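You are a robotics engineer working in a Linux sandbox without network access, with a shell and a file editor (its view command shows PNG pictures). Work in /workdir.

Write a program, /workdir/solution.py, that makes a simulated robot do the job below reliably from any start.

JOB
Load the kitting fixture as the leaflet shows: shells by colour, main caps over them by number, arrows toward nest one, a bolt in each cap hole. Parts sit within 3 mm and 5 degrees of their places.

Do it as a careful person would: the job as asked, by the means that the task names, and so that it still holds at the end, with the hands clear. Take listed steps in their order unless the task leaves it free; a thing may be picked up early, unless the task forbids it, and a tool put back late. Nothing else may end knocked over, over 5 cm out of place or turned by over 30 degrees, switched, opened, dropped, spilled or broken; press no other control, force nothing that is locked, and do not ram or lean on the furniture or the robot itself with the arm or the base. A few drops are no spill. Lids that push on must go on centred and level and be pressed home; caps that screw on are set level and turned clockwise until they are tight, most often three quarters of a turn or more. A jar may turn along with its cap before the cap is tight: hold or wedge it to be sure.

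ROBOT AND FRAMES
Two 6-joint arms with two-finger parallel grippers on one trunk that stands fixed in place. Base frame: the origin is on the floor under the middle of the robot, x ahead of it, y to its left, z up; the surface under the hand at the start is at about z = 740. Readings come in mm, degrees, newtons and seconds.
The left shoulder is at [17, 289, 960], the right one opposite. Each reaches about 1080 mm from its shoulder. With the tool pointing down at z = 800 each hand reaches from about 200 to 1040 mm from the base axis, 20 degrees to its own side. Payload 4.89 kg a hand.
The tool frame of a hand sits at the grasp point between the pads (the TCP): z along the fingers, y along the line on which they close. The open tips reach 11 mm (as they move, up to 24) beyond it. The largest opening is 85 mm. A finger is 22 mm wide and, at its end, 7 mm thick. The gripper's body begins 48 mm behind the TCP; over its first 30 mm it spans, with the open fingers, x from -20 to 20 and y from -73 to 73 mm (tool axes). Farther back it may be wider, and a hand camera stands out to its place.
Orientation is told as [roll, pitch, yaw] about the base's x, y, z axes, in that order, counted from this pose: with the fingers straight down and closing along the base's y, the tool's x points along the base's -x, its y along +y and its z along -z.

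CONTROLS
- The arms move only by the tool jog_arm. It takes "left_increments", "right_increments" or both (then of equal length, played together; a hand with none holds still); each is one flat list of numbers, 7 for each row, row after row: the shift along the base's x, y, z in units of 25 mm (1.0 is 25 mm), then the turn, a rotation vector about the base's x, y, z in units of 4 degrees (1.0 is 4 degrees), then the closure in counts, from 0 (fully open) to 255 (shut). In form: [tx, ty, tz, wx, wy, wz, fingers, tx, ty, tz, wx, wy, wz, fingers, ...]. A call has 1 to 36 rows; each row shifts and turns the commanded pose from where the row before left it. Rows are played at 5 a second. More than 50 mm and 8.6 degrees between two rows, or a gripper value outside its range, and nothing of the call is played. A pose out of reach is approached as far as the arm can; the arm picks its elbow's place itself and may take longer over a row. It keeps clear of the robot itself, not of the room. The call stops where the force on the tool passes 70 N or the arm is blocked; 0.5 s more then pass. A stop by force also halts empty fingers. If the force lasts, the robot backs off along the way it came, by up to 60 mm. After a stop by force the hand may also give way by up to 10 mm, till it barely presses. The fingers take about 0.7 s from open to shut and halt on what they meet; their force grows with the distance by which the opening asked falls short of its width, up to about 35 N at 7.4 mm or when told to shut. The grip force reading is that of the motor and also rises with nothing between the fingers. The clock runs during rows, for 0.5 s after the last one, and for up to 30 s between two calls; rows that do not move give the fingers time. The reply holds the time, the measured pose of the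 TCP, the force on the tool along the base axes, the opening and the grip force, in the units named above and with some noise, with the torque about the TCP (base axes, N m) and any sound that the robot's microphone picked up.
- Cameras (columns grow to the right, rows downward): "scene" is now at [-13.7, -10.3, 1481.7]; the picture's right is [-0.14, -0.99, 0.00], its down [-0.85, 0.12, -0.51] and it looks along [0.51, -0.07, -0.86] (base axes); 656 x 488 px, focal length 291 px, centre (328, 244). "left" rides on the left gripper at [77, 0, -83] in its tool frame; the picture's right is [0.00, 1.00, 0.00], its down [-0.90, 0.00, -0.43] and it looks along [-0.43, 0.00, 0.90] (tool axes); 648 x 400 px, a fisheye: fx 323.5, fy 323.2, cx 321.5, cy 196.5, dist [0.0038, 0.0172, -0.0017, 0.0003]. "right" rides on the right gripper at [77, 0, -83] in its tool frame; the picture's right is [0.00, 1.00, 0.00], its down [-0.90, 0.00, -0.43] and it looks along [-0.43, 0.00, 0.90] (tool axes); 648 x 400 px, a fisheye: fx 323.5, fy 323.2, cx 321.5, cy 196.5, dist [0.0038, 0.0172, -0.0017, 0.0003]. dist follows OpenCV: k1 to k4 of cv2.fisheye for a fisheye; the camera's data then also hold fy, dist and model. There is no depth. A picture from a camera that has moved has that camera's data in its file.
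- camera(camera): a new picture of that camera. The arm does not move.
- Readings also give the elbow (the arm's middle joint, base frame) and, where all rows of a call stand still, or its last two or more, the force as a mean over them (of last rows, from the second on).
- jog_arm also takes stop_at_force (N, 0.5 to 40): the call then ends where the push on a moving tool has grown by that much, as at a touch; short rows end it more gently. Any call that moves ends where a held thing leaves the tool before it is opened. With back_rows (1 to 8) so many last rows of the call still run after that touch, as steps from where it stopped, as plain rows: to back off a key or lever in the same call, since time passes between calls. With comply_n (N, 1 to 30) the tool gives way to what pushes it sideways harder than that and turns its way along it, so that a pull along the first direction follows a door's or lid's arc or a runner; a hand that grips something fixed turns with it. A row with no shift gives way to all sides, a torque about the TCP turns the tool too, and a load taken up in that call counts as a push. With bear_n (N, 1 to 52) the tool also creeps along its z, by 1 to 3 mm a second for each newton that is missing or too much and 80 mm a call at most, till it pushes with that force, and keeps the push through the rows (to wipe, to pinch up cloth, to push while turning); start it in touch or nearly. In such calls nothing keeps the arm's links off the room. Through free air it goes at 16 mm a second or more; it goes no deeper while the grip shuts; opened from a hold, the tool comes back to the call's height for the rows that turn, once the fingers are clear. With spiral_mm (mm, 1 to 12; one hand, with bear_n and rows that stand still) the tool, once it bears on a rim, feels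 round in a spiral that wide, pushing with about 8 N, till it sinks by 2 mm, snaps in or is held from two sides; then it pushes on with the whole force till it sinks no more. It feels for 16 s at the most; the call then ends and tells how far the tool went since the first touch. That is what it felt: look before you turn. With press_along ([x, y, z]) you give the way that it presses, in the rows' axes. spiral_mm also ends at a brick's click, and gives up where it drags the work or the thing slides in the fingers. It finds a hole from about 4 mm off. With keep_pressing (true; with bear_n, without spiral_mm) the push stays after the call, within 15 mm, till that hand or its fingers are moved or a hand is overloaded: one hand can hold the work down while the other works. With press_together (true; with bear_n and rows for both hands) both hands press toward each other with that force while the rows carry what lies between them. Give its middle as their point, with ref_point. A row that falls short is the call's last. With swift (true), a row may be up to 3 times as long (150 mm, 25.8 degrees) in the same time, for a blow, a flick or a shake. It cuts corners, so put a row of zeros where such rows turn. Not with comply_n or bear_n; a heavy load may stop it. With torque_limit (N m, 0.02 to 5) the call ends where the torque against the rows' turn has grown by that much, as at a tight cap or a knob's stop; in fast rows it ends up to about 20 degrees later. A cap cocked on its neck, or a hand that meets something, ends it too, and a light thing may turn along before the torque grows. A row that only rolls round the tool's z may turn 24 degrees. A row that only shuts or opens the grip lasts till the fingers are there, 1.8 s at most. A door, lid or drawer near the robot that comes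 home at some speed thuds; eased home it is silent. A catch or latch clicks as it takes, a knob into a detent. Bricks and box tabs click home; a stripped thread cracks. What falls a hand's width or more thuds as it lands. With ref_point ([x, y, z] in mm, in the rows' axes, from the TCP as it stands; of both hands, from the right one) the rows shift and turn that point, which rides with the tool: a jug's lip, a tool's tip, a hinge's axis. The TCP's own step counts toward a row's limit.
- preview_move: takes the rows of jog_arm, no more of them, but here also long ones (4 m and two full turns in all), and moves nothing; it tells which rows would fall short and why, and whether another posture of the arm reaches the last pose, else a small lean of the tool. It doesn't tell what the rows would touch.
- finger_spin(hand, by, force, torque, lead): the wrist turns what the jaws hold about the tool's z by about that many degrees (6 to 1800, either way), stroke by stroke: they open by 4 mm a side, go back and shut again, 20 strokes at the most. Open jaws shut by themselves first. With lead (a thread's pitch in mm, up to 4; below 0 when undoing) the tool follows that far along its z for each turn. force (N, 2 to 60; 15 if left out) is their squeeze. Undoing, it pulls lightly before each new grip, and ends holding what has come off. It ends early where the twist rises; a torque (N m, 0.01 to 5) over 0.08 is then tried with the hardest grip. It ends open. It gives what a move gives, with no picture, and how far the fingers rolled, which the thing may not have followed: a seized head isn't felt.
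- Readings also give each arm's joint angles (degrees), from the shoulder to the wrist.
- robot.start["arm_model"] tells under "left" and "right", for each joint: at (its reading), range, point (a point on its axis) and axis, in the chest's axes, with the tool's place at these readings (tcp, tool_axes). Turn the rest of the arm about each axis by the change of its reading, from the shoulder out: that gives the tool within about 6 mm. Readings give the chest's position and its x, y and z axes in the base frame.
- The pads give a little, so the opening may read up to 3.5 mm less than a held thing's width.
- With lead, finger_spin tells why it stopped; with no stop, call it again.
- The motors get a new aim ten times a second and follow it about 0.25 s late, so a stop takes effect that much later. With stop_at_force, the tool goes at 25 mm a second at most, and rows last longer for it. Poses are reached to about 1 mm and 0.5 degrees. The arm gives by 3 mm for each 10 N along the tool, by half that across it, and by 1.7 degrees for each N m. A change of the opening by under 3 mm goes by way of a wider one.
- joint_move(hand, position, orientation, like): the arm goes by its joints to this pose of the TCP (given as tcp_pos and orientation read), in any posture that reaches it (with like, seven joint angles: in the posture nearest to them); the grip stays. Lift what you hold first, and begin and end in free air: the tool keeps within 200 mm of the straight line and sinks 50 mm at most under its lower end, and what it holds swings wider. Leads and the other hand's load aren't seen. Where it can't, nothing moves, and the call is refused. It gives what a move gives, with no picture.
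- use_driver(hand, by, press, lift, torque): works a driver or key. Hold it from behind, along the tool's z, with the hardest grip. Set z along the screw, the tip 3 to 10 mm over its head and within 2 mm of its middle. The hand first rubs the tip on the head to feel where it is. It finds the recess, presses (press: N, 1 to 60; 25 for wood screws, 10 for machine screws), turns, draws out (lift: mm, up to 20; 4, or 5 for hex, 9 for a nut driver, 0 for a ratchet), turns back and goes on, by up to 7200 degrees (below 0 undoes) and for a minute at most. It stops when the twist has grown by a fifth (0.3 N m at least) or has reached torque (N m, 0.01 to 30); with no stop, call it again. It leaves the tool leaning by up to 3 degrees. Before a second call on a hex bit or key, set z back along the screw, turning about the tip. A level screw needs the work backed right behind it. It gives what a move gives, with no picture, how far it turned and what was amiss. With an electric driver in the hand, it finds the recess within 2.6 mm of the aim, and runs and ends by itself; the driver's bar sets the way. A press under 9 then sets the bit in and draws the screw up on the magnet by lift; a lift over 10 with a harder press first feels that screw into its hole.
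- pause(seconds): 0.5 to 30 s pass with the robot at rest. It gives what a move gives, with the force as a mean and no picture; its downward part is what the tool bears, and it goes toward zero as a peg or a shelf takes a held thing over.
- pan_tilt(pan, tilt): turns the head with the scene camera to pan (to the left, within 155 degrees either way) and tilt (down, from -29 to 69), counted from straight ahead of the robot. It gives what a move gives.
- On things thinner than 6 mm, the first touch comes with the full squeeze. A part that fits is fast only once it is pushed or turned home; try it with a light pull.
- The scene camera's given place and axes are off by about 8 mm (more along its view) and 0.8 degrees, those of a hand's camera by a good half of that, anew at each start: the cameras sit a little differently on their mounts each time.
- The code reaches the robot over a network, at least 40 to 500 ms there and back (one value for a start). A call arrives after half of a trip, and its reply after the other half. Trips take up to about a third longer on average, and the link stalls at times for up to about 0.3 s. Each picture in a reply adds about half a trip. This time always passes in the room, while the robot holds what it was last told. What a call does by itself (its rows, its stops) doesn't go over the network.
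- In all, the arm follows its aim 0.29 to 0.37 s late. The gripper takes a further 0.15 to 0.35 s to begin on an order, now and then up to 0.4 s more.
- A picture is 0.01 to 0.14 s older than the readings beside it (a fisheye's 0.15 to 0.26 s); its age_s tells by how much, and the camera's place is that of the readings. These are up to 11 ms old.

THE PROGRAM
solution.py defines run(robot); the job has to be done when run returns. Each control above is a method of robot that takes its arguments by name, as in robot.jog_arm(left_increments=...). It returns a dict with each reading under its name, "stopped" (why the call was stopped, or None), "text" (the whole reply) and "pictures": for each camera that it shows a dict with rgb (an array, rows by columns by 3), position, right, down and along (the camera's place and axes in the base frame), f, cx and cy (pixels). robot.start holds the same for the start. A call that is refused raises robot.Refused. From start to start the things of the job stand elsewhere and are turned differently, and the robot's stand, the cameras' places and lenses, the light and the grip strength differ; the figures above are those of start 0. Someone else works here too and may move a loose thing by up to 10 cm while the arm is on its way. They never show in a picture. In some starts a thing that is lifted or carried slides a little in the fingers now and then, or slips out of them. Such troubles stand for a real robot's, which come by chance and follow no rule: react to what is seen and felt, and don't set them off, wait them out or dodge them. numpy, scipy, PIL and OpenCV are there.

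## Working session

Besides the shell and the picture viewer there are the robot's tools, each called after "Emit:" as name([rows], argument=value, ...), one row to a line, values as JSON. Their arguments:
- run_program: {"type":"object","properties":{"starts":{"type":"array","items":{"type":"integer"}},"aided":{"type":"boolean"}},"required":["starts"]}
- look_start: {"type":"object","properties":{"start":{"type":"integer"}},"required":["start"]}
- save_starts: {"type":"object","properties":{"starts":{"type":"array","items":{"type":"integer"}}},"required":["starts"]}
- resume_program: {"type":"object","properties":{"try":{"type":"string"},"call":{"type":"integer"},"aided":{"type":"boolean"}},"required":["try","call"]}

Start 0 reads:
clock: 0.0
left_tcp_pos: [547.6, 119.2, 1015.2]
left_orientation: [0.0, 0.0, 0.1]
left_wrist_force: [-0.2, -0.5, 0.2]
left_torque: [0.0, -0.02, -0.01]
left_finger_gap: 85.1
left_grasp_force: 0.0
left_joint angles: [18.1, 11.4, 0.0, 96.4, 107.8, 90.0, 18.2]
left_elbow: [135.4, 386.2, 1376.1]
right_tcp_pos: [635.1, -378.3, 1084.7]
right_orientation: [-0.1, 0.0, 0.1]
right_wrist_force: [0.4, -0.1, 0.1]
right_torque: [0.02, 0.01, 0.0]
right_finger_gap: 85.3
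right_grasp_force: 0.1
right_joint angles: [-9.3, 9.8, 0.0, 87.9, 97.7, 90.1, -9.3]
right_elbow: [132.2, -423.4, 1377.3]
chest position: [-0.1, 0.0, 959.9]
chest axes: [[1.0, 0.0004, 0.0], [-0.0004, 1.0, 0.0], [0.0, 0.0, 1.0]]
head pan, tilt: [-8.1, 59.1]
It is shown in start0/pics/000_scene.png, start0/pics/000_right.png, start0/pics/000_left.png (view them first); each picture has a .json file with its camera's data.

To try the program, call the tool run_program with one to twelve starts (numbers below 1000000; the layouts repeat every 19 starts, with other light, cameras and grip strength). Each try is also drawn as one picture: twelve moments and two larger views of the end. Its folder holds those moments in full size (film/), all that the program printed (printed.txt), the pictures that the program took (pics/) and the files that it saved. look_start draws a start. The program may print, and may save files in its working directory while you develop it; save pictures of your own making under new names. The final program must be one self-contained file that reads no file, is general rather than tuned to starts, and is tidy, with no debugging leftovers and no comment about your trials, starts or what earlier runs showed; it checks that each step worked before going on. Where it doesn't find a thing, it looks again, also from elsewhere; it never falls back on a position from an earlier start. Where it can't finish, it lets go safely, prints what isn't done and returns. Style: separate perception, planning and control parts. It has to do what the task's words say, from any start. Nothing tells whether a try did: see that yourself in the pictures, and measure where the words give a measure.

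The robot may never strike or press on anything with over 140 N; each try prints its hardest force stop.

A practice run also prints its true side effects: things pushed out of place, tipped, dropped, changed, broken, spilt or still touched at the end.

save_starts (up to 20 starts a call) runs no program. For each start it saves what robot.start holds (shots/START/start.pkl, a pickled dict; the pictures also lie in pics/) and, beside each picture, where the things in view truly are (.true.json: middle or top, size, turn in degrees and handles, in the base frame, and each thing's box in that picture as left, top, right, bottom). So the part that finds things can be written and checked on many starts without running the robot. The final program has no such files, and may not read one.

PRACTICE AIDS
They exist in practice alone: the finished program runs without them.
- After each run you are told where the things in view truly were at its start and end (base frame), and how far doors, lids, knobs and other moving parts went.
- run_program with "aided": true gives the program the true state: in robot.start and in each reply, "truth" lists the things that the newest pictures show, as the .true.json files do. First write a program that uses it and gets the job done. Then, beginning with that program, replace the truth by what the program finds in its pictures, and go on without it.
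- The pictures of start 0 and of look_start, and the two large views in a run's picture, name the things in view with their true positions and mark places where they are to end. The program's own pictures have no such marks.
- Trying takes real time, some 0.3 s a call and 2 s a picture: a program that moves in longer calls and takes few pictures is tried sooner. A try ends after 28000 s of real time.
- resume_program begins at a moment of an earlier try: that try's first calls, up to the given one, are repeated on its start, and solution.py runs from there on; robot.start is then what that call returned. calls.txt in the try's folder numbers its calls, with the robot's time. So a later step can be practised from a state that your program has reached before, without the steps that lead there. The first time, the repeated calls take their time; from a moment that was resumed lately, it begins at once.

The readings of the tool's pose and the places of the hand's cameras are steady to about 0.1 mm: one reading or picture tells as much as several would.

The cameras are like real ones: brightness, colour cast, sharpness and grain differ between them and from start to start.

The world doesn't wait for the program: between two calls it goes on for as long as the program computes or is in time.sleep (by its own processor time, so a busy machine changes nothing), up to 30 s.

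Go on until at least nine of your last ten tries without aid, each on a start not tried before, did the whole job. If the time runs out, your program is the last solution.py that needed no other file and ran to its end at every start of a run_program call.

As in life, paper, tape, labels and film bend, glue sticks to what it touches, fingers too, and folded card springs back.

```bash
cd /workdir; ls -laR . | head -50; cat start0/pics/*.json; nproc; free -g; python3 -c "import cv2, scipy, numpy; print(cv2.__version__, scipy.__version__, numpy.__version__)"
```

```text
.:
total 16
drwxr-xr-x  4 agent agent 4096 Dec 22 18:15 .
drwxr-xr-x 22 root  root  4096 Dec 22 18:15 ..
drwxr-xr-x  2 agent agent 4096 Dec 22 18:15 pics
drwxr-xr-x  3 agent agent 4096 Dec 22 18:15 start0

./pics:
total 8
drwxr-xr-x 2 agent agent 4096 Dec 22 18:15 .
drwxr-xr-x 4 agent agent 4096 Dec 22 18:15 ..

./start0:
total 12
drwxr-xr-x 3 agent agent 4096 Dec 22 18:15 .
drwxr-xr-x 4 agent agent 4096 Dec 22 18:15 ..
drwxr-xr-x 2 agent agent 4096 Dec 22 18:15 pics

./start0/pics:
total 1128
drwxr-xr-x 2 agent agent   4096 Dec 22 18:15 .
drwxr-xr-x 3 agent agent   4096 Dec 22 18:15 ..
-rw-r--r-- 1 agent agent    270 Jan  1  1970 000_left.json
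-rw-r--r-- 1 agent agent 349373 Jan  1  1970 000_left.png
-rw-r--r-- 1 agent agent    271 Jan  1  1970 000_right.json
-rw-r--r-- 1 agent agent 350608 Jan  1  1970 000_right.png
-rw-r--r-- 1 agent agent    197 Jan  1  1970 000_scene.json
-rw-r--r-- 1 agent agent 429516 Jan  1  1970 000_scene.png
{"position": [470.9, 118.5, 1099.3], "right": [-0.001, 1.0, -0.0005], "down": [0.9023, 0.0011, 0.4311], "along": [0.4311, -0.0001, -0.9023], "f": 323.5, "cx": 321.5, "cy": 196.5, "fy": 323.2, "dist": [0.0038, 0.0172, -0.0017, 0.0003], "model": "fisheye", "age_s": 0.245}{"position": [558.5, -378.4, 1168.7], "right": [-0.001, 1.0, -0.0021], "down": [0.9022, 0.0018, 0.4312], "along": [0.4312, -0.0014, -0.9022], "f": 323.5, "cx": 321.5, "cy": 196.5, "fy": 323.2, "dist": [0.0038, 0.0172, -0.0017, 0.0003], "model": "fisheye", "age_s": 0.196}{"position": [-13.7, -10.3, 1481.7], "right": [-0.1406, -0.9901, 0.0], "down": [-0.8496, 0.1206, -0.5135], "along": [0.5084, -0.0722, -0.8581], "f": 291.3, "cx": 328.0, "cy": 244.0, "age_s": 0.041}2
               total        used        free      shared  buff/cache   available
Mem:               3           0           3           0           0           3
Swap:              0           0           0
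4.12.0 1.16.1 2.3.5
```

View /workdir/start0/pics/000_scene.png

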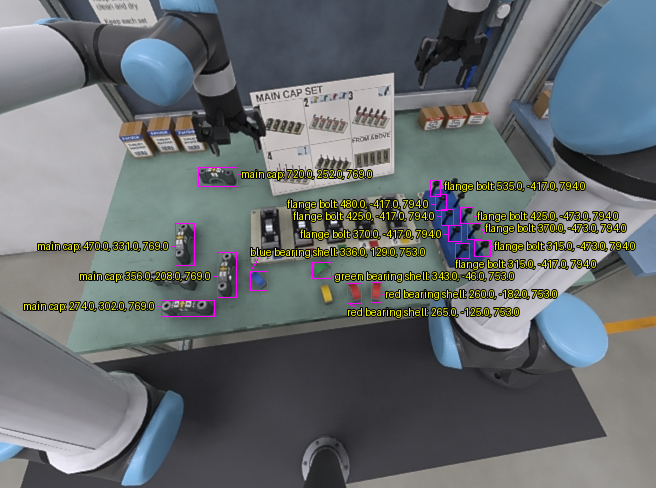

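View /workdir/start0/pics/000_right.png

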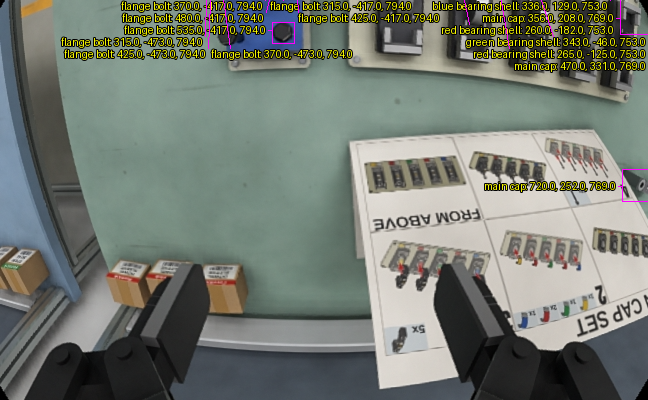

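View /workdir/start0/pics/000_left.png

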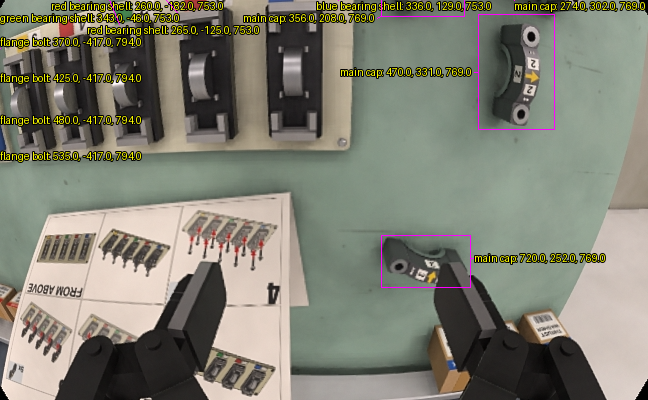

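Emit:
save_starts(starts=[0,1,2,3,4,5,6,7,8,9,10,11,12,13,14,15,16,17,18])

```text
shots/0: start.pkl, pics/000_scene.true.json, pics/000_right.true.json, pics/000_left.true.json
shots/1: start.pkl, pics/000_scene.true.json, pics/000_right.true.json, pics/000_left.true.json
shots/2: start.pkl, pics/000_scene.true.json, pics/000_right.true.json, pics/000_left.true.json
shots/3: start.pkl, pics/000_scene.true.json, pics/000_right.true.json, pics/000_left.true.json
shots/4: start.pkl, pics/000_scene.true.json, pics/000_right.true.json, pics/000_left.true.json
shots/5: start.pkl, pics/000_scene.true.json, pics/000_right.true.json, pics/000_left.true.json
shots/6: start.pkl, pics/000_scene.true.json, pics/000_right.true.json, pics/000_left.true.json
shots/7: start.pkl, pics/000_scene.true.json, pics/000_right.true.json, pics/000_left.true.json
shots/8: start.pkl, pics/000_scene.true.json, pics/000_right.true.json, pics/000_left.true.json
shots/9: start.pkl, pics/000_scene.true.json, pics/000_right.true.json, pics/000_left.true.json
shots/10: start.pkl, pics/000_scene.true.json, pics/000_right.true.json, pics/000_left.true.json
shots/11: start.pkl, pics/000_scene.true.json, pics/000_right.true.json, pics/000_left.true.json
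shots/12: start.pkl, pics/000_scene.true.json, pics/000_right.true.json, pics/000_left.true.json
shots/13: start.pkl, pics/000_scene.true.json, pics/000_right.true.json, pics/000_left.true.json
shots/14: start.pkl, pics/000_scene.true.json, pics/000_right.true.json, pics/000_left.true.json
shots/15: start.pkl, pics/000_scene.true.json, pics/000_right.true.json, pics/000_left.true.json
shots/16: start.pkl, pics/000_scene.true.json, pics/000_right.true.json, pics/000_left.true.json
shots/17: start.pkl, pics/000_scene.true.json, pics/000_right.true.json, pics/000_left.true.json
shots/18: start.pkl, pics/000_scene.true.json, pics/000_right.true.json, pics/000_left.true.json
```

```bash
cd /workdir; ls -R shots/0; cat shots/0/pics/000_scene.true.json; echo; python3 -c "
import pickle
d=pickle.load(open('shots/0/start.pkl','rb'))
for k,v in d.items():
    if k=='pictures':
        for c,p in v.items(): print(c,{a:(b if a!='rgb' else b.shape) for a,b in p.items()})
    else: print(k,':',v)
"
```

```text
shots/0:
pics
start.pkl

shots/0/pics:
000_left.json
000_left.png
000_left.true.json
000_right.json
000_right.png
000_right.true.json
000_scene.json
000_scene.png
000_scene.true.json
{"time_s": 0.0, "things": [{"name": "blue bearing shell", "centre": [336.0, 129.0, 753.0], "size": [19.0, 53.0, 27.0], "yaw": -54.0, "tilt": 0, "foot_top_z": [740.0, 767.0], "box": [250, 271, 267, 290]}, {"name": "main cap", "centre": [356.0, 208.0, 769.0], "size": [24.0, 112.0, 58.0], "yaw": -96.0, "tilt": 0, "foot_top_z": [740.0, 798.0], "box": [217, 252, 236, 297]}, {"name": "flange bolt", "centre": [315.0, -417.0, 794.0], "size": [21.0, 21.0, 93.0], "yaw": -90.0, "tilt": 0, "foot_top_z": [748.0, 841.0], "box": [455, 243, 469, 258]}, {"name": "flange bolt", "centre": [370.0, -417.0, 794.0], "size":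 [21.0, 21.0, 93.0], "yaw": -73.0, "tilt": 0, "foot_top_z": [748.0, 841.0], "box": [448, 225, 461, 241]}, {"name": "red bearing shell", "centre": [260.0, -182.0, 753.0], "size": [19.0, 53.0, 27.0], "yaw": 72.0, "tilt": 0, "foot_top_z": [740.0, 767.0], "box": [371, 282, 381, 302]}, {"name": "main cap", "centre": [470.0, 331.0, 769.0], "size": [24.0, 112.0, 58.0], "yaw": -91.0, "tilt": 0, "foot_top_z": [740.0, 798.0], "box": [175, 223, 194, 265]}, {"name": "flange bolt", "centre": [425.0, -417.0, 794.0], "size": [21.0, 21.0, 93.0], "yaw": -56.0, "tilt": 0, "foot_top_z": [748.0, 841.0], "box": [441, 209, 453, 225]}, {"name": "flange bolt", "centre": [480.0, -417.0, 794.0], "size": [21.0, 21.0, 93.0], "yaw": -39.0, "tilt": 0, "foot_top_z": [748.0, 841.0], "box": [435, 194, 446, 210]}, {"name": "green bearing shell", "centre": [343.0, -46.0, 753.0], "size": [19.0, 53.0, 27.0], "yaw": -152.0, "tilt": 0, "foot_top_z": [740.0, 767.0], "box": [312, 262, 331, 278]}, {"name": "main cap", "centre": [720.0, 252.0, 769.0], "size": [24.0, 112.0, 58.0], "yaw": -13.0, "tilt": 0, "foot_top_z": [740.0, 798.0], "box": [198, 167, 237, 186]}, {"name": "flange bolt", "centre": [535.0, -417.0, 794.0], "size": [21.0, 21.0, 93.0], "yaw": -22.0, "tilt": 0, "foot_top_z": [748.0, 841.0], "box": [430, 180, 440, 196]}, {"name": "flange bolt", "centre": [315.0, -473.0, 794.0], "size": [21.0, 21.0, 93.0], "yaw": -5.0, "tilt": 0, "foot_top_z": [748.0, 841.0], "box": [474, 240, 490, 256]}, {"name": "red bearing shell", "centre": [265.0, -125.0, 753.0], "size": [19.0, 53.0, 27.0], "yaw": 101.0, "tilt": 0, "foot_top_z": [740.0, 767.0], "box": [347, 283, 361, 303]}, {"name": "main cap", "centre": [274.0, 302.0, 769.0], "size": [24.0, 112.0, 58.0], "yaw": 174.0, "tilt": 0, "foot_top_z": [740.0, 798.0], "box":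 [161, 300, 214, 316]}, {"name": "flange bolt", "centre": [370.0, -473.0, 794.0], "size": [21.0, 21.0, 93.0], "yaw": 12.0, "tilt": 0, "foot_top_z": [748.0, 841.0], "box": [467, 223, 481, 239]}, {"name": "flange bolt", "centre": [425.0, -473.0, 794.0], "size": [21.0, 21.0, 93.0], "yaw": 29.0, "tilt": 0, "foot_top_z": [748.0, 841.0], "box": [460, 207, 473, 223]}]}
stopped : None
text : clock: 0.0
left_tcp_pos: [547.6, 119.2, 1015.2]
left_orientation: [0.0, 0.0, 0.1]
left_wrist_force: [-0.2, -0.5, 0.2]
left_torque: [0.0, -0.02, -0.01]
left_finger_gap: 85.1
left_grasp_force: 0.0
left_joint angles: [18.1, 11.4, 0.0, 96.4, 107.8, 90.0, 18.2]
left_elbow: [135.4, 386.2, 1376.1]
right_tcp_pos: [635.1, -378.3, 1084.7]
right_orientation: [-0.1, 0.0, 0.1]
right_wrist_force: [0.4, -0.1, 0.1]
right_torque: [0.02, 0.01, 0.0]
right_finger_gap: 85.3
right_grasp_force: 0.1
right_joint angles: [-9.3, 9.8, 0.0, 87.9, 97.7, 90.1, -9.3]
right_elbow: [132.2, -423.4, 1377.3]
chest position: [-0.1, 0.0, 959.9]
chest axes: [[1.0, 0.0004, 0.0], [-0.0004, 1.0, 0.0], [0.0, 0.0, 1.0]]
head pan, tilt: [-8.1, 59.1]
clock : 0.0
left_tcp_pos : [547.6, 119.2, 1015.2]
left_orientation : [0.0, 0.0, 0.1]
left_wrist_force : [-0.2, -0.5, 0.2]
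left_torque : [0.0, -0.02, -0.01]
left_finger_gap : 85.1
left_grasp_force : 0.0
left_joint angles : [18.1, 11.4, 0.0, 96.4, 107.8, 90.0, 18.2]
left_elbow : [135.4, 386.2, 1376.1]
right_tcp_pos : [635.1, -378.3, 1084.7]
right_orientation : [-0.1, 0.0, 0.1]
right_wrist_force : [0.4, -0.1, 0.1]
right_torque : [0.02, 0.01, 0.0]
right_finger_gap : 85.3
right_grasp_force : 0.1
right_joint angles : [-9.3, 9.8, 0.0, 87.9, 97.7, 90.1, -9.3]
right_elbow : [132.2, -423.4, 1377.3]
chest position : [-0.1, 0.0, 959.9]
chest axes : [[1.0, 0.0004, 0.0], [-0.0004, 1.0, 0.0], [0.0, 0.0, 1.0]]
head pan, tilt : [-8.1, 59.1]
scene {'position': array([ -13.7,  -10.3, 1481.7]), 'right': array([-0.1406, -0.9901,  0.    ]), 'down': array([-0.8496,  0.1206, -0.5135]), 'along': array([ 0.5084, -0.0722, -0.8581]), 'f': 291.3, 'cx': 328.0, 'cy': 244.0, 'age_s': 0.041, 'rgb': (488, 656, 3)}
right {'position': array([ 558.5, -378.4, 1168.7]), 'right': array([-0.001 ,  1.    , -0.0021]), 'down': array([0.9022, 0.0018, 0.4312]), 'along': array([ 0.4312, -0.0014, -0.9022]), 'f': 323.5, 'cx': 321.5, 'cy': 196.5, 'fy': 323.2, 'dist': array([ 0.0038,  0.0172, -0.0017,  0.0003]), 'model': 'fisheye', 'age_s': 0.196, 'rgb': (400, 648, 3)}
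left {'position': array([ 470.9,  118.5, 1099.3]), 'right': array([-1.e-03,  1.e+00, -5.e-04]), 'down': array([0.9023, 0.0011, 0.4311]), 'along': array([ 4.311e-01, -1.000e-04, -9.023e-01]), 'f': 323.5, 'cx': 321.5, 'cy': 196.5, 'fy': 323.2, 'dist': array([ 0.0038,  0.0172, -0.0017,  0.0003]), 'model': 'fisheye', 'age_s': 0.245, 'rgb': (400, 648, 3)}
arm_model : {'left': {'at': [18.14, 11.37, 0.0, 96.38, 107.77, 89.99, 18.18], 'range': [[-170.0, 170.0], [-95.0, 112.0], [0.0, 0.0], [2.0, 164.0], [-66.0, 273.0], [-170.0, 170.0], [-175.0, 175.0]], 'point': [[60.0, 420.0, 0.0], [17.0, 288.9, 0.0], [17.0, 288.9, 0.0], [137.4, 387.3, 416.7], [492.2, 271.0, 297.2], [452.7, 150.3, 297.2], [547.7, 119.1, 197.2]], 'axis': [[0.0, 0.0, -1.0], [0.3114, 0.9503, 0.0], [0.0, 0.0, 0.0], [0.3114, 0.9503, 0.0], [-0.3114, -0.9503, 0.0], [0.9503, -0.3114, 0.0003], [-0.0002, 0.0003, 1.0]], 'slides': [False, False, False, False, False, False, False], 'tcp': [547.8, 119.1, 55.1], 'tool_axes': [[-1.0, -0.0006, -0.0002], [-0.0006, 1.0, -0.0003], [0.0002, -0.0003, -1.0]]}, 'right': {'at': [-9.26, 9.77, 0.0, 87.86, 97.69, 90.12, -9.31], 'range': [[-170.0, 170.0], [-95.0, 112.0], [0.0, 0.0], [2.0, 164.0], [-66.0, 273.0], [-170.0, 170.0], [-175.0, 175.0]], 'point': [[60.0, -420.0, 0.0], [82.2, -283.8, 0.0], [82.2, -283.8, 0.0], [132.3, -424.7, 418.8], [515.8, -487.2, 366.7], [536.2, -361.9, 366.7], [635.0, -378.2, 266.8]], 'axis': [[0.0, 0.0, 1.0], [0.1609, 0.987, 0.0], [0.0, 0.0, 0.0], [0.1609, 0.987, 0.0], [-0.1609, -0.987, 0.0], [-0.987, 0.1609, -0.0009], [0.0006, -0.0022, -1.0]], 'slides': [False, False, False, False, False, False, False], 'tcp': [635.1, -378.5, 124.8], 'tool_axes': [[-1.0, -0.0008, -0.0006], [-0.0008, 1.0, -0.0022], [0.0006, -0.0022, -1.0]]}}
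```

```bash
cd /workdir; mkdir -p v; cat > /tmp/m.py <<'E'
import pickle, cv2, numpy as np
ims=[]
for i in range(19):
    d=pickle.load(open(f'shots/{i}/start.pkl','rb'))
    im=d['scene']['rgb'][:,:,::-1].copy()
    cv2.putText(im,str(i),(10,30),0,1,(0,255,255),2)
    ims.append(im)
    print(i,d['left_tcp_pos'],d['left_orientation'],d['right_tcp_pos'],d['right_orientation'],d['chest position'],d['head pan, tilt'],d['scene']['f'],d['scene']['position'],d['left']['f'],d['left']['cx'],d['left']['cy'],d['left']['dist'])
ims.append(np.zeros_like(ims[0]))
for k in range(0,20,4):
    cv2.imwrite(f'v/m{k//4}.png',np.vstack([np.hstack(ims[k:k+2]),np.hstack(ims[k+2:k+4])]))
E
python3 /tmp/m.py
```

```text
Traceback (most recent call last):
  File "/tmp/m.py", line 5, in <module>
    im=d['scene']['rgb'][:,:,::-1].copy()
       ~^^^^^^^^^
KeyError: 'scene'
```

View /workdir/v/m0.png

```text
The path /workdir/v/m0.png does not exist. Please provide a valid path.
```

```bash
cd /workdir; sed -i "s/d\['scene'\]/d['pictures']['scene']/g; s/d\['left'\]/d['pictures']['left']/g" /tmp/m.py; python3 /tmp/m.py
```

```text
0 [547.6, 119.2, 1015.2] [0.0, 0.0, 0.1] [635.1, -378.3, 1084.7] [-0.1, 0.0, 0.1] [-0.1, 0.0, 959.9] [-8.1, 59.1] 291.3 [ -13.7  -10.3 1481.7] 323.5 321.5 196.5 [ 0.0038  0.0172 -0.0017  0.0003]
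1 [507.5, 237.8, 1078.2] [0.0, 0.0, 0.0] [661.5, -250.8, 1063.5] [0.0, 0.0, 0.0] [0.2, -0.1, 960.1] [4.5, 55.5] 274.8 [  -8.8    6.1 1486.4] 323.5 321.5 196.5 [ 0.0038  0.0172 -0.0017  0.0003]
2 [593.8, 193.7, 1070.4] [0.0, 0.0, 0.0] [568.1, -308.2, 1085.3] [0.0, 0.0, 0.0] [-0.2, 0.1, 959.9] [-8.1, 59.7] 272.0 [ -14.4  -10.1 1480.9] 323.5 321.5 196.5 [ 0.0038  0.0172 -0.0017  0.0003]
3 [587.3, 459.0, 1097.5] [0.0, 0.0, 0.0] [551.1, -102.7, 1013.0] [0.0, 0.0, 0.0] [0.2, 0.1, 959.9] [14.1, 51.6] 293.2 [  -6.5   20.  1491.8] 323.5 321.5 196.5 [ 0.0038  0.0172 -0.0017  0.0003]
4 [526.9, 191.3, 1086.2] [0.0, 0.0, 0.0] [648.3, -319.5, 1088.8] [0.0, 0.0, 0.0] [0.0, 0.1, 960.0] [-2.9, 53.4] 337.6 [  -6.2   -4.  1489.2] 323.5 321.5 196.5 [ 0.0038  0.0172 -0.0017  0.0003]
5 [612.5, 197.4, 1025.2] [0.0, 0.0, 0.0] [594.5, -309.6, 1089.3] [0.0, 0.0, 0.0] [0.1, 0.1, 959.8] [-4.5, 54.7] 321.4 [  -7.7   -6.1 1487.5] 323.5 321.5 196.5 [ 0.0038  0.0172 -0.0017  0.0003]
6 [557.3, 59.8, 1070.4] [0.0, 0.0, 0.0] [595.9, -481.5, 1010.6] [0.0, 0.0, 0.0] [-0.1, -0.2, 960.1] [-4.3, 55.0] 281.5 [  -8.1   -5.9 1486.9] 323.5 321.5 196.5 [ 0.0038  0.0172 -0.0017  0.0003]
7 [536.9, 301.0, 1085.4] [0.0, 0.0, 0.0] [589.6, -254.1, 1062.4] [0.0, 0.0, 0.0] [-0.0, -0.1, 960.1] [5.3, 55.5] 291.6 [  -8.7    7.2 1486.4] 323.5 321.5 196.5 [ 0.0038  0.0172 -0.0017  0.0003]
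8 [595.3, 268.0, 1077.4] [0.0, 0.0, 0.0] [527.5, -189.6, 1023.9] [0.0, 0.0, 0.0] [-0.1, -0.0, 960.0] [3.2, 55.1] 320.7 [  -8.1    4.3 1486.9] 323.5 321.5 196.5 [ 0.0038  0.0172 -0.0017  0.0003]
9 [539.0, 153.5, 1062.0] [0.0, 0.0, 0.1] [708.8, -297.3, 1002.5] [0.0, 0.0, 0.0] [-0.1, 0.0, 960.0] [-4.1, 51.8] 308.6 [  -4.4   -5.8 1491.5] 323.5 321.5 196.5 [ 0.0038  0.0172 -0.0017  0.0003]
10 [491.0, 378.6, 1016.1] [0.0, 0.0, 0.0] [548.0, -118.4, 1057.8] [0.0, 0.0, 0.0] [0.2, -0.0, 960.1] [13.1, 53.5] 331.6 [  -8.1   18.  1489.2] 323.5 321.5 196.5 [ 0.0038  0.0172 -0.0017  0.0003]
11 [544.1, 135.3, 1068.6] [0.0, 0.0, 0.1] [587.6, -325.7, 1095.8] [0.0, 0.0, 0.0] [-0.1, -0.1, 959.9] [1.9, 50.7] 276.7 [  -3.1    2.8 1493.1] 323.5 321.5 196.5 [ 0.0038  0.0172 -0.0017  0.0003]
12 [649.9, 430.0, 1064.2] [0.0, 0.0, 0.0] [586.4, -196.7, 1097.0] [0.0, 0.0, 0.0] [0.0, 0.0, 960.1] [7.4, 51.5] 327.2 [  -4.5   10.5 1492. ] 323.5 321.5 196.5 [ 0.0038  0.0172 -0.0017  0.0003]
13 [550.9, 103.4, 1046.6] [0.0, 0.0, 0.0] [652.7, -345.6, 1096.7] [0.0, 0.0, 0.0] [0.0, 0.1, 960.0] [-4.1, 55.1] 341.2 [  -8.3   -5.5 1486.9] 323.5 321.5 196.5 [ 0.0038  0.0172 -0.0017  0.0003]
14 [576.8, 184.2, 1100.2] [0.0, 0.0, 0.0] [585.0, -197.6, 1015.5] [0.0, 0.0, 0.0] [-0.0, -0.2, 960.0] [1.1, 56.7] 309.5 [  -9.9    1.5 1484.7] 323.5 321.5 196.5 [ 0.0038  0.0172 -0.0017  0.0003]
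15 [544.4, 133.7, 1099.3] [0.0, 0.0, 0.1] [517.2, -344.8, 1088.2] [0.0, 0.0, 0.0] [-0.1, -0.0, 959.9] [-1.5, 54.8] 260.9 [  -7.6   -2.  1487.4] 323.5 321.5 196.5 [ 0.0038  0.0172 -0.0017  0.0003]
16 [617.4, 153.0, 1027.2] [0.0, 0.0, 0.0] [676.4, -413.0, 1080.4] [0.0, 0.0, 0.0] [-0.1, -0.1, 959.9] [2.0, 57.2] 311.1 [ -10.5    2.6 1484.2] 323.5 321.5 196.5 [ 0.0038  0.0172 -0.0017  0.0003]
17 [650.6, 187.4, 1010.4] [0.0, 0.0, 0.0] [540.5, -343.7, 1108.1] [0.0, 0.0, 0.0] [0.0, -0.0, 960.0] [-5.3, 57.0] 283.3 [ -10.6   -7.1 1484.5] 323.5 321.5 196.5 [ 0.0038  0.0172 -0.0017  0.0003]
18 [604.9, 417.5, 1091.6] [0.0, 0.0, 0.0] [589.2, -162.4, 1089.7] [0.0, 0.0, 0.0] [-0.0, -0.2, 959.9] [4.7, 58.8] 336.4 [ -12.8    6.  1482. ] 323.5 321.5 196.5 [ 0.0038  0.0172 -0.0017  0.0003]
```

View /workdir/v/m0.png

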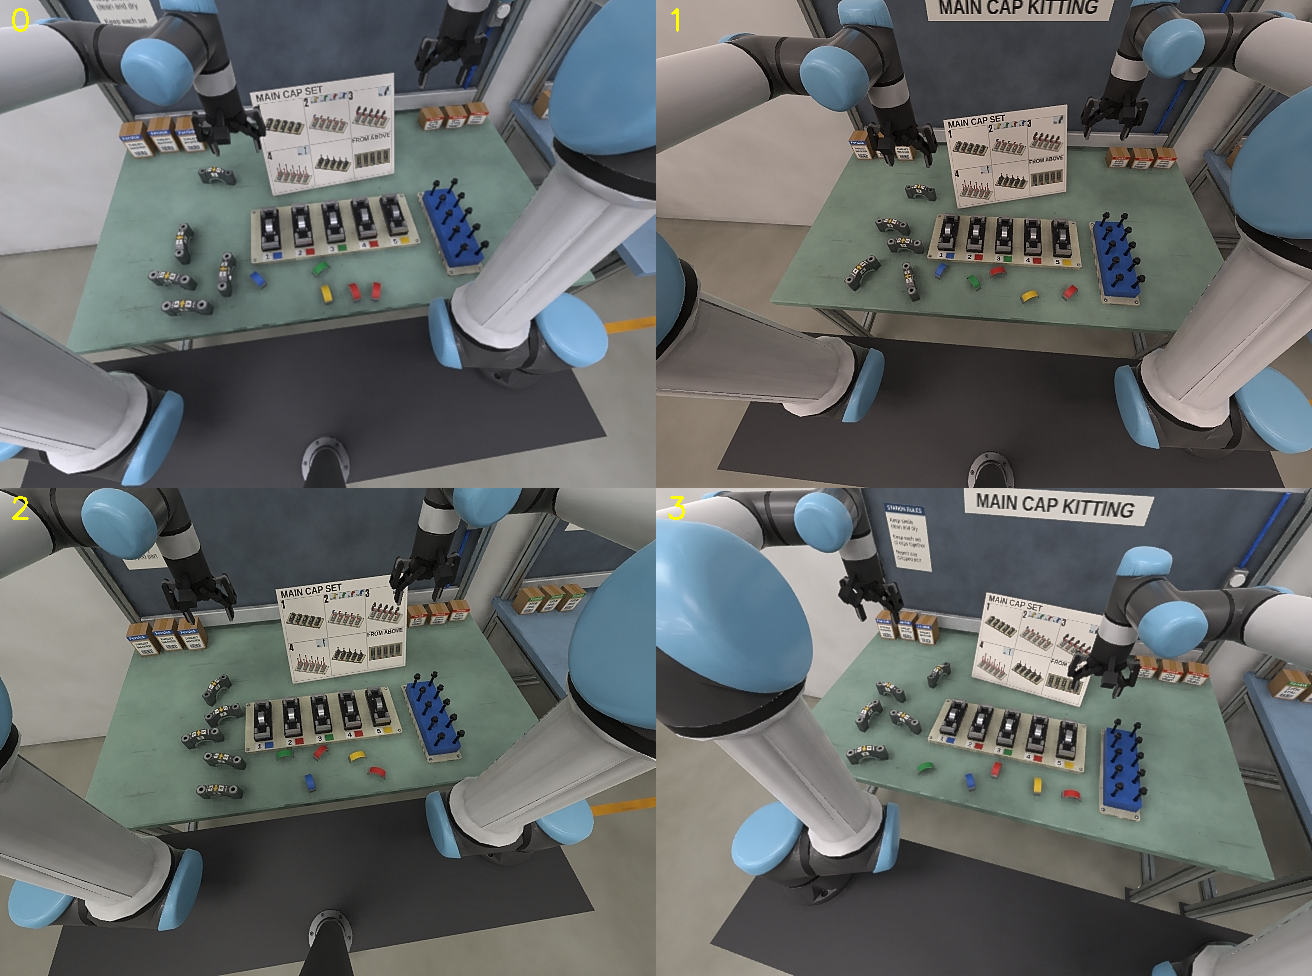

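```bash
cd /workdir; cat > /tmp/m.py <<'E'
import pickle, cv2, numpy as np, json
ims=[]
for i in range(4,19):
    d=pickle.load(open(f'shots/{i}/start.pkl','rb'))
    im=d['pictures']['scene']['rgb'][60:360,80:600,::-1].copy()
    cv2.putText(im,str(i),(10,30),0,1,(0,255,255),2)
    ims.append(im)
cv2.imwrite('v/a.png',np.vstack([np.hstack(ims[k:k+3]) for k in range(0,15,3)]))
for i in range(19):
    t=json.load(open(f'shots/{i}/pics/000_scene.true.json'))['things']
    print(i, len(t), ' | '.join(f"{x['name'][:3]} {x['centre'][0]:.0f},{x['centre'][1]:.0f},{x['centre'][2]:.0f} y{x['yaw']:.0f}" for x in t if 'bolt' not in x['name']), [x['centre'] for x in t if 'bolt' in x['name']][:1], set(tuple(x['size']) for x in t) if i<3 else '')
E
python3 /tmp/m.py
```

```text
0 16 blu 336,129,753 y-54 | mai 356,208,769 y-96 | red 260,-182,753 y72 | mai 470,331,769 y-91 | gre 343,-46,753 y-152 | mai 720,252,769 y-13 | red 265,-125,753 y101 | mai 274,302,769 y174 [[315.0, -417.0, 794.0]] {(19.0, 53.0, 27.0), (24.0, 112.0, 58.0), (21.0, 21.0, 93.0)}
1 16 blu 396,189,753 y66 | mai 344,273,769 y-65 | red 351,-203,753 y47 | mai 546,385,769 y-7 | gre 363,85,753 y-52 | mai 714,323,769 y-6 | red 402,14,753 y18 | mai 363,428,769 y-119 [[365.0, -317.0, 794.0]] {(19.0, 53.0, 27.0), (24.0, 112.0, 58.0), (21.0, 21.0, 93.0)}
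2 16 blu 265,9,753 y-80 | mai 359,249,769 y164 | red 265,-186,753 y-26 | mai 525,260,769 y18 | gre 360,77,753 y-176 | mai 637,291,769 y54 | red 354,-34,753 y-140 | mai 266,257,769 y-8 [[315.0, -367.0, 794.0]] {(19.0, 53.0, 27.0), (24.0, 112.0, 58.0), (21.0, 21.0, 93.0)}
3 16 blu 377,171,753 y-60 | mai 528,437,769 y-14 | red 403,-116,753 y5 | mai 648,547,769 y-12 | gre 385,310,753 y34 | mai 778,409,769 y-110 | red 434,105,753 y-94 | mai 378,493,769 y25 [[415.0, -217.0, 794.0]] 
4 16 blu 448,136,753 y-111 | mai 455,263,769 y-16 | red 370,-258,753 y-174 | mai 560,278,769 y-3 | gre 376,139,753 y-169 | mai 784,284,769 y148 | red 450,-55,753 y-4 | mai 374,300,769 y160 [[415.0, -367.0, 794.0]] 
5 16 blu 384,43,753 y-35 | mai 481,274,769 y2 | red 386,-207,753 y-155 | mai 630,336,769 y-9 | gre 433,169,753 y100 | mai 748,269,769 y-17 | red 410,-31,753 y146 | mai 390,285,769 y176 [[415.0, -367.0, 794.0]] 
6 16 blu 385,-162,753 y15 | mai 400,287,769 y-5 | red 369,-287,753 y135 | mai 482,224,769 y26 | gre 352,52,753 y-59 | mai 723,293,769 y42 | red 337,-64,753 y-110 | mai 343,160,769 y-2 [[365.0, -417.0, 794.0]] 
7 16 blu 359,110,753 y-135 | mai 407,297,769 y-1 | red 339,-142,753 y50 | mai 568,355,769 y4 | gre 368,178,753 y65 | mai 648,409,769 y20 | red 385,-57,753 y-97 | mai 327,356,769 y-26 [[365.0, -267.0, 794.0]] 
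8 16 blu 316,205,753 y121 | mai 416,310,769 y0 | red 334,-81,753 y45 | mai 619,316,769 y-5 | gre 357,109,753 y-28 | mai 715,412,769 y-150 | red 399,8,753 y25 | mai 339,327,769 y133 [[365.0, -317.0, 794.0]] 
9 16 blu 501,35,753 y-80 | mai 511,175,769 y176 | red 465,-199,753 y-124 | mai 566,300,769 y-6 | gre 426,86,753 y158 | mai 764,272,769 y123 | red 496,-31,753 y13 | mai 427,182,769 y143 [[465.0, -367.0, 794.0]] 
10 16 blu 343,247,753 y8 | mai 342,435,769 y-74 | red 352,-83,753 y-151 | mai 729,472,769 y66 | gre 396,178,753 y-98 | mai 603,353,769 y76 | red 380,82,753 y73 | mai 374,334,769 y52 [[365.0, -217.0, 794.0]] 
11 16 blu 463,-4,753 y-88 | mai 525,279,769 y9 | red 488,-266,753 y58 | mai 677,260,769 y160 | gre 458,109,753 y-119 | mai 704,418,769 y-10 | red 488,-100,753 y17 | mai 433,370,769 y-138 [[465.0, -367.0, 794.0]] 
12 16 blu 472,-3,753 y1 | mai 454,452,769 y-15 | red 458,-95,753 y-129 | mai 602,460,769 y-13 | gre 376,213,753 y28 | mai 793,458,769 y55 | red 366,93,753 y149 | mai 345,413,769 y-176 [[415.0, -217.0, 794.0]] 
13 16 blu 319,48,753 y60 | mai 391,207,769 y-87 | red 394,-286,753 y23 | mai 599,334,769 y-36 | gre 392,123,753 y-146 | mai 719,203,769 y-93 | red 385,-73,753 y-122 | mai 398,322,769 y-1 [[365.0, -367.0, 794.0]] 
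14 16 blu 327,65,753 y67 | mai 346,357,769 y28 | red 327,-179,753 y-137 | mai 499,308,769 y-3 | gre 346,164,753 y-96 | mai 644,301,769 y-84 | red 324,21,753 y-90 | mai 261,341,769 y169 [[315.0, -317.0, 794.0]] 
15 16 blu 417,-43,753 y-6 | mai 473,287,769 y-20 | red 427,-179,753 y-76 | mai 587,417,769 y-135 | gre 355,39,753 y75 | mai 731,301,769 y-147 | red 341,-23,753 y-20 | mai 389,270,769 y-16 [[415.0, -367.0, 794.0]] 
16 16 blu 256,102,753 y-2 | mai 369,293,769 y-22 | red 257,-142,753 y-73 | mai 517,298,769 y-14 | gre 342,69,753 y-71 | mai 679,279,769 y-107 | red 290,-27,753 y171 | mai 281,398,769 y179 [[315.0, -367.0, 794.0]] 
17 16 blu 390,78,753 y-82 | mai 429,328,769 y7 | red 354,-261,753 y-72 | mai 586,373,769 y-145 | gre 315,124,753 y47 | mai 664,242,769 y103 | red 416,-122,753 y168 | mai 330,231,769 y61 [[365.0, -367.0, 794.0]] 
18 16 blu 257,79,753 y55 | mai 358,435,769 y-21 | red 293,-75,753 y171 | mai 500,427,769 y15 | gre 335,171,753 y98 | mai 636,420,769 y157 | red 371,56,753 y-175 | mai 272,338,769 y83 [[315.0, -267.0, 794.0]] 
```

View /workdir/v/a.png

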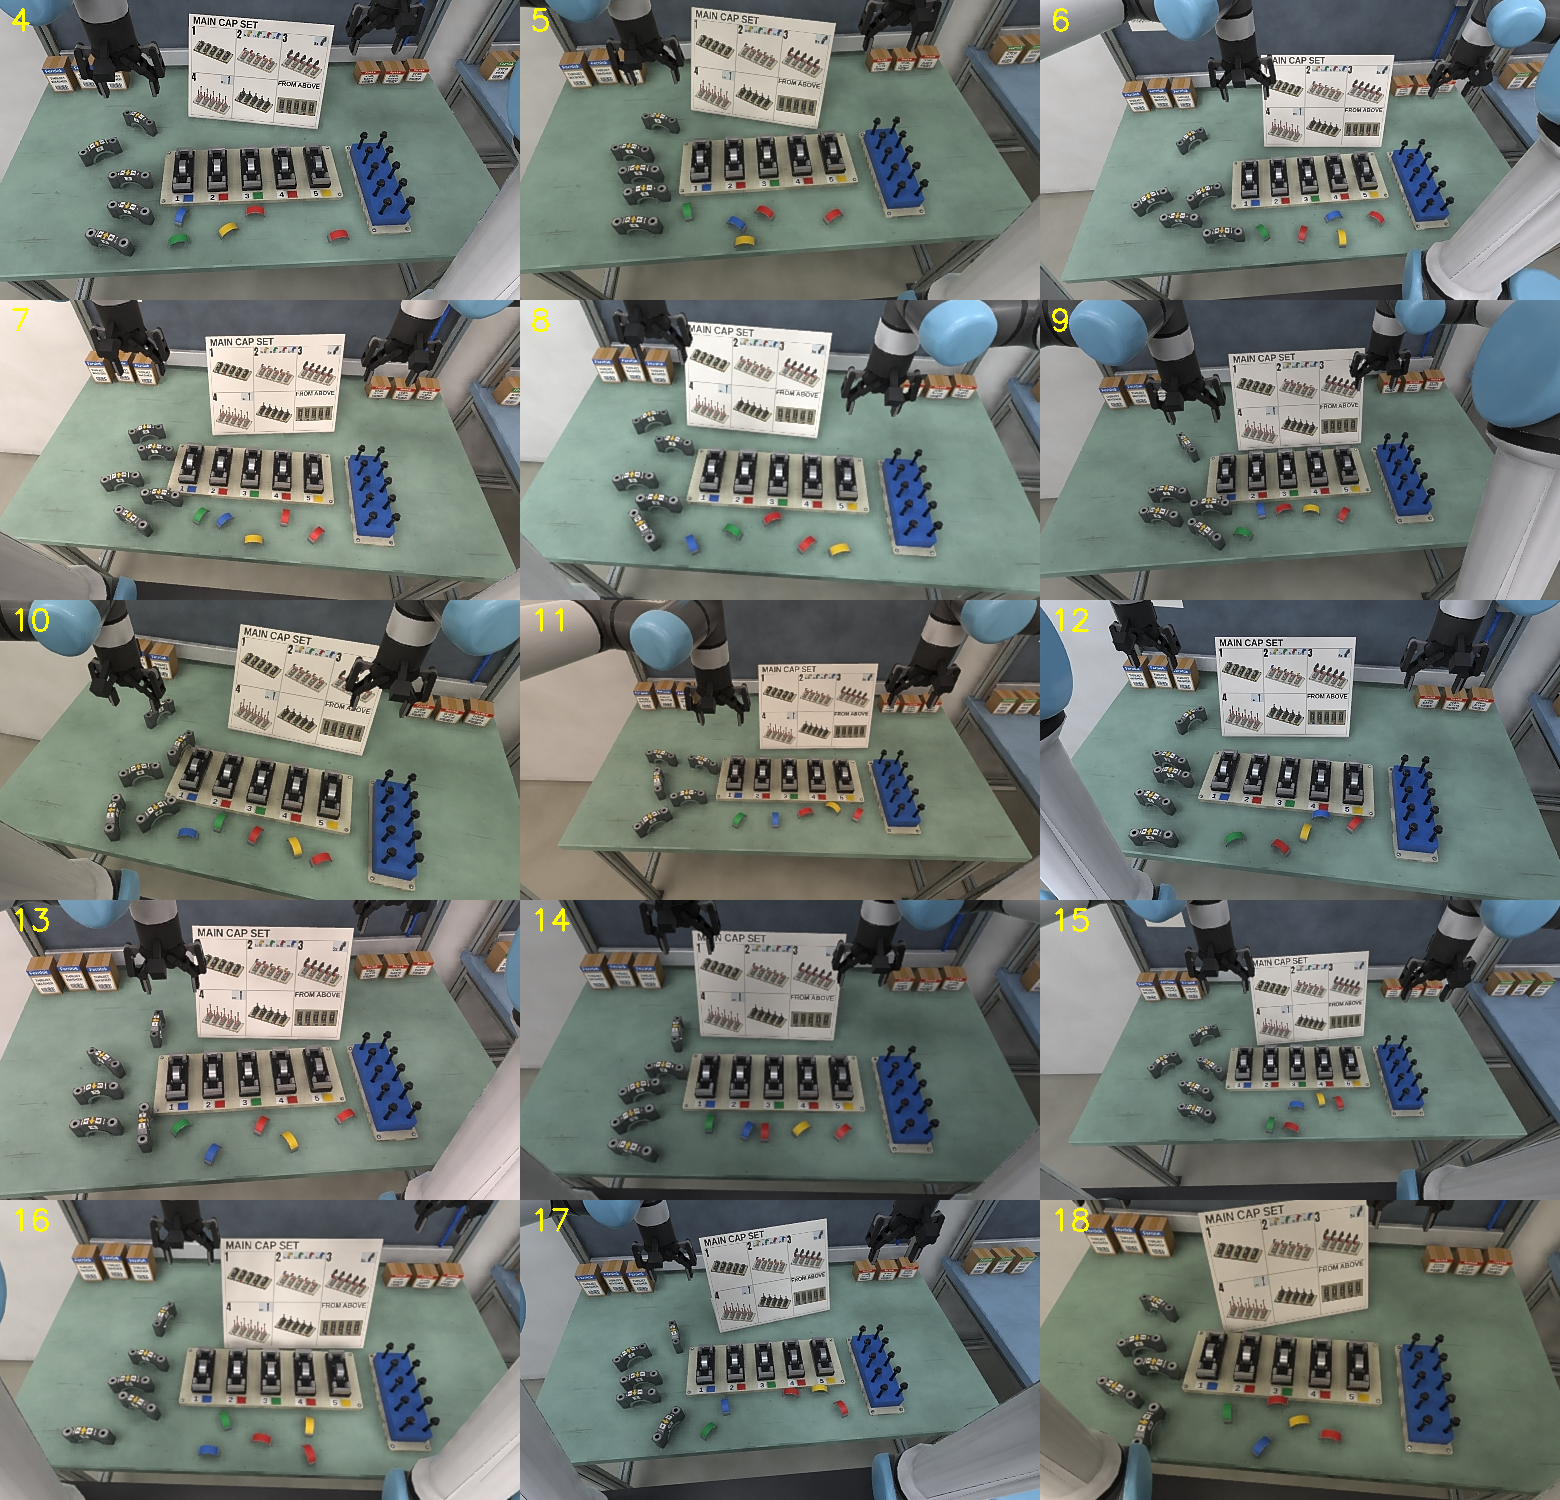

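```bash
cd /workdir; mkdir -p dev; cat > dev/base.py <<'E'
import numpy as np, cv2, pickle, time
from scipy.spatial.transform import Rotation as Rot
R0=np.diag([-1.,1,-1])
def ori(roll=0,pitch=0,yaw=0): return Rot.from_euler('xyz',[roll,pitch,yaw],degrees=True).as_matrix()@R0
class Rob:
    def __init__(s,robot):
        s.r=robot; s.last=robot.start; s.grip={'left':0,'right':0}; s.log=[]
    def pose(s,h): return np.array(s.last[h+'_tcp_pos'],float), ori(*s.last[h+'_orientation'])
    def rows(s,h,p,R=None,grip=None,step=45,rstep=8,hold=0):
        p0,Ra=s.pose(h)
        if R is None: R=Ra
        if grip is not None: s.grip[h]=grip
        d=np.array(p,float)-p0; w=np.degrees(Rot.from_matrix(R@Ra.T).as_rotvec())
        n=int(max(1,np.ceil(np.linalg.norm(d)/step),np.ceil(np.linalg.norm(w)/rstep)))
        return [list(d/n/25)+list(w/n/4)+[s.grip[h]]]*n+[[0]*6+[s.grip[h]]]*hold
    def go(s,h,p,R=None,grip=None,step=45,rstep=8,hold=0,**kw):
        rows=s.rows(h,p,R,grip,step,rstep,hold)
        for k in range(0,len(rows),36):
            s.last=s.r.jog_arm(**{h+'_increments':[float(x) for r in rows[k:k+36] for x in r]},**kw)
            if s.last['stopped']: print('STOP',s.last['stopped']); break
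        return s.last
    def pic(s,c,tag=''):
        r=s.r.camera(camera=c); p=r['pictures'][c]
        s.log.append(dict(tag=tag,cam=c,pic=p,read={k:v for k,v in s.last.items() if k not in('pictures','text')}))
        return p
    def save(s,n='log.pkl'): pickle.dump(s.log,open(n,'wb'))
E
cat > dev/e1.py <<'E'
def run(robot):
    r=Rob(robot)
    x=r.go('left',[640,20,1000],ori(0,-25,0)); print(x['text']); print(x.keys(), x['pictures'].keys())
    r.pic('left','leaf')
    x=r.go('left',[640,20,930],ori(0,-25,0)); r.pic('left','leaf2')
    x=r.go('left',[640,-80,930],ori(0,-25,0)); r.pic('left','leaf3')
    x=r.go('left',[520,0,930],ori(0,0,0)); print(x['text']);r.pic('left','fix')
    x=r.go('left',[400,0,930],ori(0,0,0)); r.pic('left','fix')
    x=r.go('left',[430,100,860],ori(0,0,0)); r.pic('left','fix')
    x=r.go('left',[430,20,860],ori(0,0,0)); r.pic('left','fix')
    x=r.go('left',[480,20,860],ori(0,0,90)); r.pic('left','fix')
    x=r.go('left',[320,100,860],ori(0,0,0)); r.pic('left','fix')
    x=r.go('left',[336,129,800],ori(0,0,0)); r.pic('left','shell')
    x=r.go('left',[336,129,860],ori(0,0,0));
    x=r.go('left',[470,331,860],ori(0,0,0)); r.pic('left','cap')
    x=r.go('left',[470,331,840],ori(0,0,90)); r.pic('left','cap')
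    x=r.go('left',[470,331,900],ori(0,0,0)); r.pic('left','cap')
    x=r.go('right',[425,-445,940],ori(0,0,0)); r.pic('right','bolt')
    x=r.go('right',[425,-445,880],ori(0,0,0)); r.pic('right','bolt')
    x=r.go('right',[425,-417,880],ori(0,0,90)); r.pic('right','bolt')
    r.save()
E
cat dev/base.py dev/e1.py > solution.py
```

```text
(no output)
```

Emit:
run_program(starts=[0], aided=true)

```text
start 0: the program ran to its end; ended at 35 s after 33 calls; force stops 0; side effects: none; picture: runs/002_start0/film.png
truly, at the start (base frame, mm): blue bearing shell middle [336.0, 129.0, 753.0], turned -54.0 degrees; main cap middle [356.0, 208.0, 769.0], turned -96.0 degrees; flange bolt middle [315.0, -417.0, 794.0], turned -90.0 degrees; flange bolt middle [370.0, -417.0, 794.0], turned -73.0 degrees; red bearing shell middle [260.0, -182.0, 753.0], turned 72.0 degrees; main cap middle [470.0, 331.0, 769.0], turned -91.0 degrees; flange bolt middle [425.0, -417.0, 794.0], turned -56.0 degrees; flange bolt middle [480.0, -417.0, 794.0], turned -39.0 degrees; green bearing shell middle [343.0, -46.0, 753.0], turned -152.0 degrees; main cap middle [720.0, 252.0, 769.0], turned -13.0 degrees; flange bolt middle [535.0, -417.0, 794.0], turned -22.0 degrees; flange bolt middle [315.0, -473.0, 794.0], turned -5.0 degrees; red bearing shell middle [265.0, -125.0, 753.0], turned 101.0 degrees; main cap middle [274.0, 302.0, 769.0], turned 174.0 degrees; flange bolt middle [370.0, -473.0, 794.0], turned 12.0 degrees; flange bolt middle [425.0, -473.0, 794.0], turned 29.0 degrees
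truly, at the end (base frame, mm): blue bearing shell middle [336.0, 129.0, 753.0], turned -54.0 degrees; main cap middle [356.0, 208.0, 769.0], turned -96.0 degrees; flange bolt middle [315.0, -417.0, 794.0], turned -90.0 degrees; flange bolt middle [370.0, -417.0, 794.0], turned -73.0 degrees; red bearing shell middle [260.0, -182.0, 753.0], turned 72.0 degrees; main cap middle [470.0, 331.0, 769.0], turned -91.0 degrees; flange bolt middle [425.0, -417.0, 794.0], turned -56.0 degrees; flange bolt middle [480.0, -417.0, 794.0], turned -39.0 degrees; green bearing shell middle [343.0, -46.0, 753.0], turned -152.0 degrees; main cap middle [720.0, 252.0, 769.0], turned -13.0 degrees; flange bolt middle [535.0, -417.0, 794.0], turned -22.0 degrees; flange bolt middle [315.0, -473.0, 794.0], turned -5.0 degrees; red bearing shell middle [265.0, -125.0, 753.0], turned 101.0 degrees; main cap middle [274.0, 302.0, 769.0], turned 174.0 degrees; flange bolt middle [370.0, -473.0, 794.0], turned 12.0 degrees; flange bolt middle [425.0, -473.0, 794.0], turned 29.0 degrees
clock: 1.6
left_tcp_pos: [641.4, 19.1, 1001.0]
left_orientation: [0.3, -24.6, 0.1]
left_wrist_force: [-0.3, 0.5, -0.2]
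left_torque: [0.01, 0.02, 0.0]
left_finger_gap: 85.1
left_grasp_force: 0.0
left_joint angles: [27.6, 22.9, 0.0, 92.5, 137.2, 101.4, 25.5]
left_elbow: [204.5, 335.7, 1351.4]
right_tcp_pos: [634.9, -378.7, 1084.7]
right_orientation: [-0.1, 0.0, 0.1]
right_wrist_force: [-0.3, 0.2, -0.6]
right_torque: [0.0, -0.02, 0.0]
right_finger_gap: 85.3
right_grasp_force: 0.1
right_joint angles: [-9.3, 9.8, 0.0, 87.9, 97.7, 90.1, -9.3]
right_elbow: [129.9, -425.3, 1378.8]
left joints allow a turn about the tool's z of: [200.0, -150.0]
chest position: [-0.1, 0.0, 959.9]
chest axes: [[1.0, -0.0001, 0.0], [0.0001, 1.0, 0.0], [0.0, 0.0, 1.0]]
head pan, tilt: [-8.1, 59.1]
dict_keys(['stopped', 'text', 'clock', 'left_tcp_pos', 'left_orientation', 'left_wrist_force', 'left_torque', 'left_finger_gap', 'left_grasp_force', 'left_joint angles', 'left_elbow', 'right_tcp_pos', 'right_orientation', 'right_wrist_force', 'right_torque', 'right_finger_gap', 'right_grasp_force', 'right_joint angles', 'right_elbow', "left joints allow a turn about the tool's z of", 'chest position', 'chest axes', 'head pan, tilt', 'truth', 'pictures']) dict_keys([])
clock: 6.2
left_tcp_pos: [519.7, -1.3, 928.1]
left_orientation: [0.0, -0.1, 0.0]
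left_wrist_force: [-0.4, 0.0, -0.2]
left_torque: [0.01, 0.01, 0.0]
left_finger_gap: 85.1
left_grasp_force: 0.1
left_joint angles: [30.1, 22.4, 0.0, 95.4, 117.9, 90.0, 30.1]
left_elbow: [192.0, 333.6, 1354.1]
right_tcp_pos: [634.9, -378.4, 1084.8]
right_orientation: [-0.1, 0.0, 0.1]
right_wrist_force: [0.1, 1.2, 0.0]
right_torque: [0.0, -0.03, 0.01]
right_finger_gap: 85.3
right_grasp_force: 0.0
right_joint angles: [-9.3, 9.8, 0.0, 87.9, 97.7, 90.1, -9.3]
right_elbow: [129.9, -425.3, 1378.8]
left joints allow a turn about the tool's z of: [200.0, -140.0]
chest position: [-0.2, 0.0, 959.9]
chest axes: [[1.0, 0.0001, 0.0001], [-0.0001, 1.0, 0.0], [-0.0001, 0.0, 1.0]]
head pan, tilt: [-8.1, 59.1]
```

```bash
cd /workdir; ls -R runs/002_start0 | head -80; cat runs/002_start0/calls.txt | head -20
```

```text
runs/002_start0:
calls.txt
film
film.png
log.pkl
pics
printed.txt
solution.py

runs/002_start0/film:
00_0s.png
01_6s.png
02_6s.png
03_14s.png
04_14s.png
05_20s.png
06_20s.png
07_25s.png
08_25s.png
09_31s.png
10_31s.png
11_35s.png

runs/002_start0/pics:
000_left.json
000_left.png
000_right.json
000_right.png
000_scene.json
000_scene.png
002_left.json
002_left.png
004_left.json
004_left.png
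006_left.json
006_left.png
009_left.json
009_left.png
011_left.json
011_left.png
013_left.json
013_left.png
015_left.json
015_left.png
018_left.json
018_left.png
020_left.json
020_left.png
022_left.json
022_left.png
026_left.json
026_left.png
029_left.json
029_left.png
031_left.json
031_left.png
034_right.json
034_right.png
036_right.json
036_right.png
038_right.json
038_right.png
1 1.6 s jog_arm
2 1.7 s camera
3 2.9 s jog_arm
4 3.0 s camera
5 4.4 s jog_arm
6 4.5 s camera
7 6.2 s jog_arm
8 6.3 s camera
9 7.7 s jog_arm
10 7.8 s camera
11 9.2 s jog_arm
12 9.3 s camera
13 10.5 s jog_arm
14 10.6 s camera
15 13.8 s jog_arm
16 13.9 s camera
17 17.1 s jog_arm
18 17.3 s camera
19 18.5 s jog_arm
20 18.6 s camera
```

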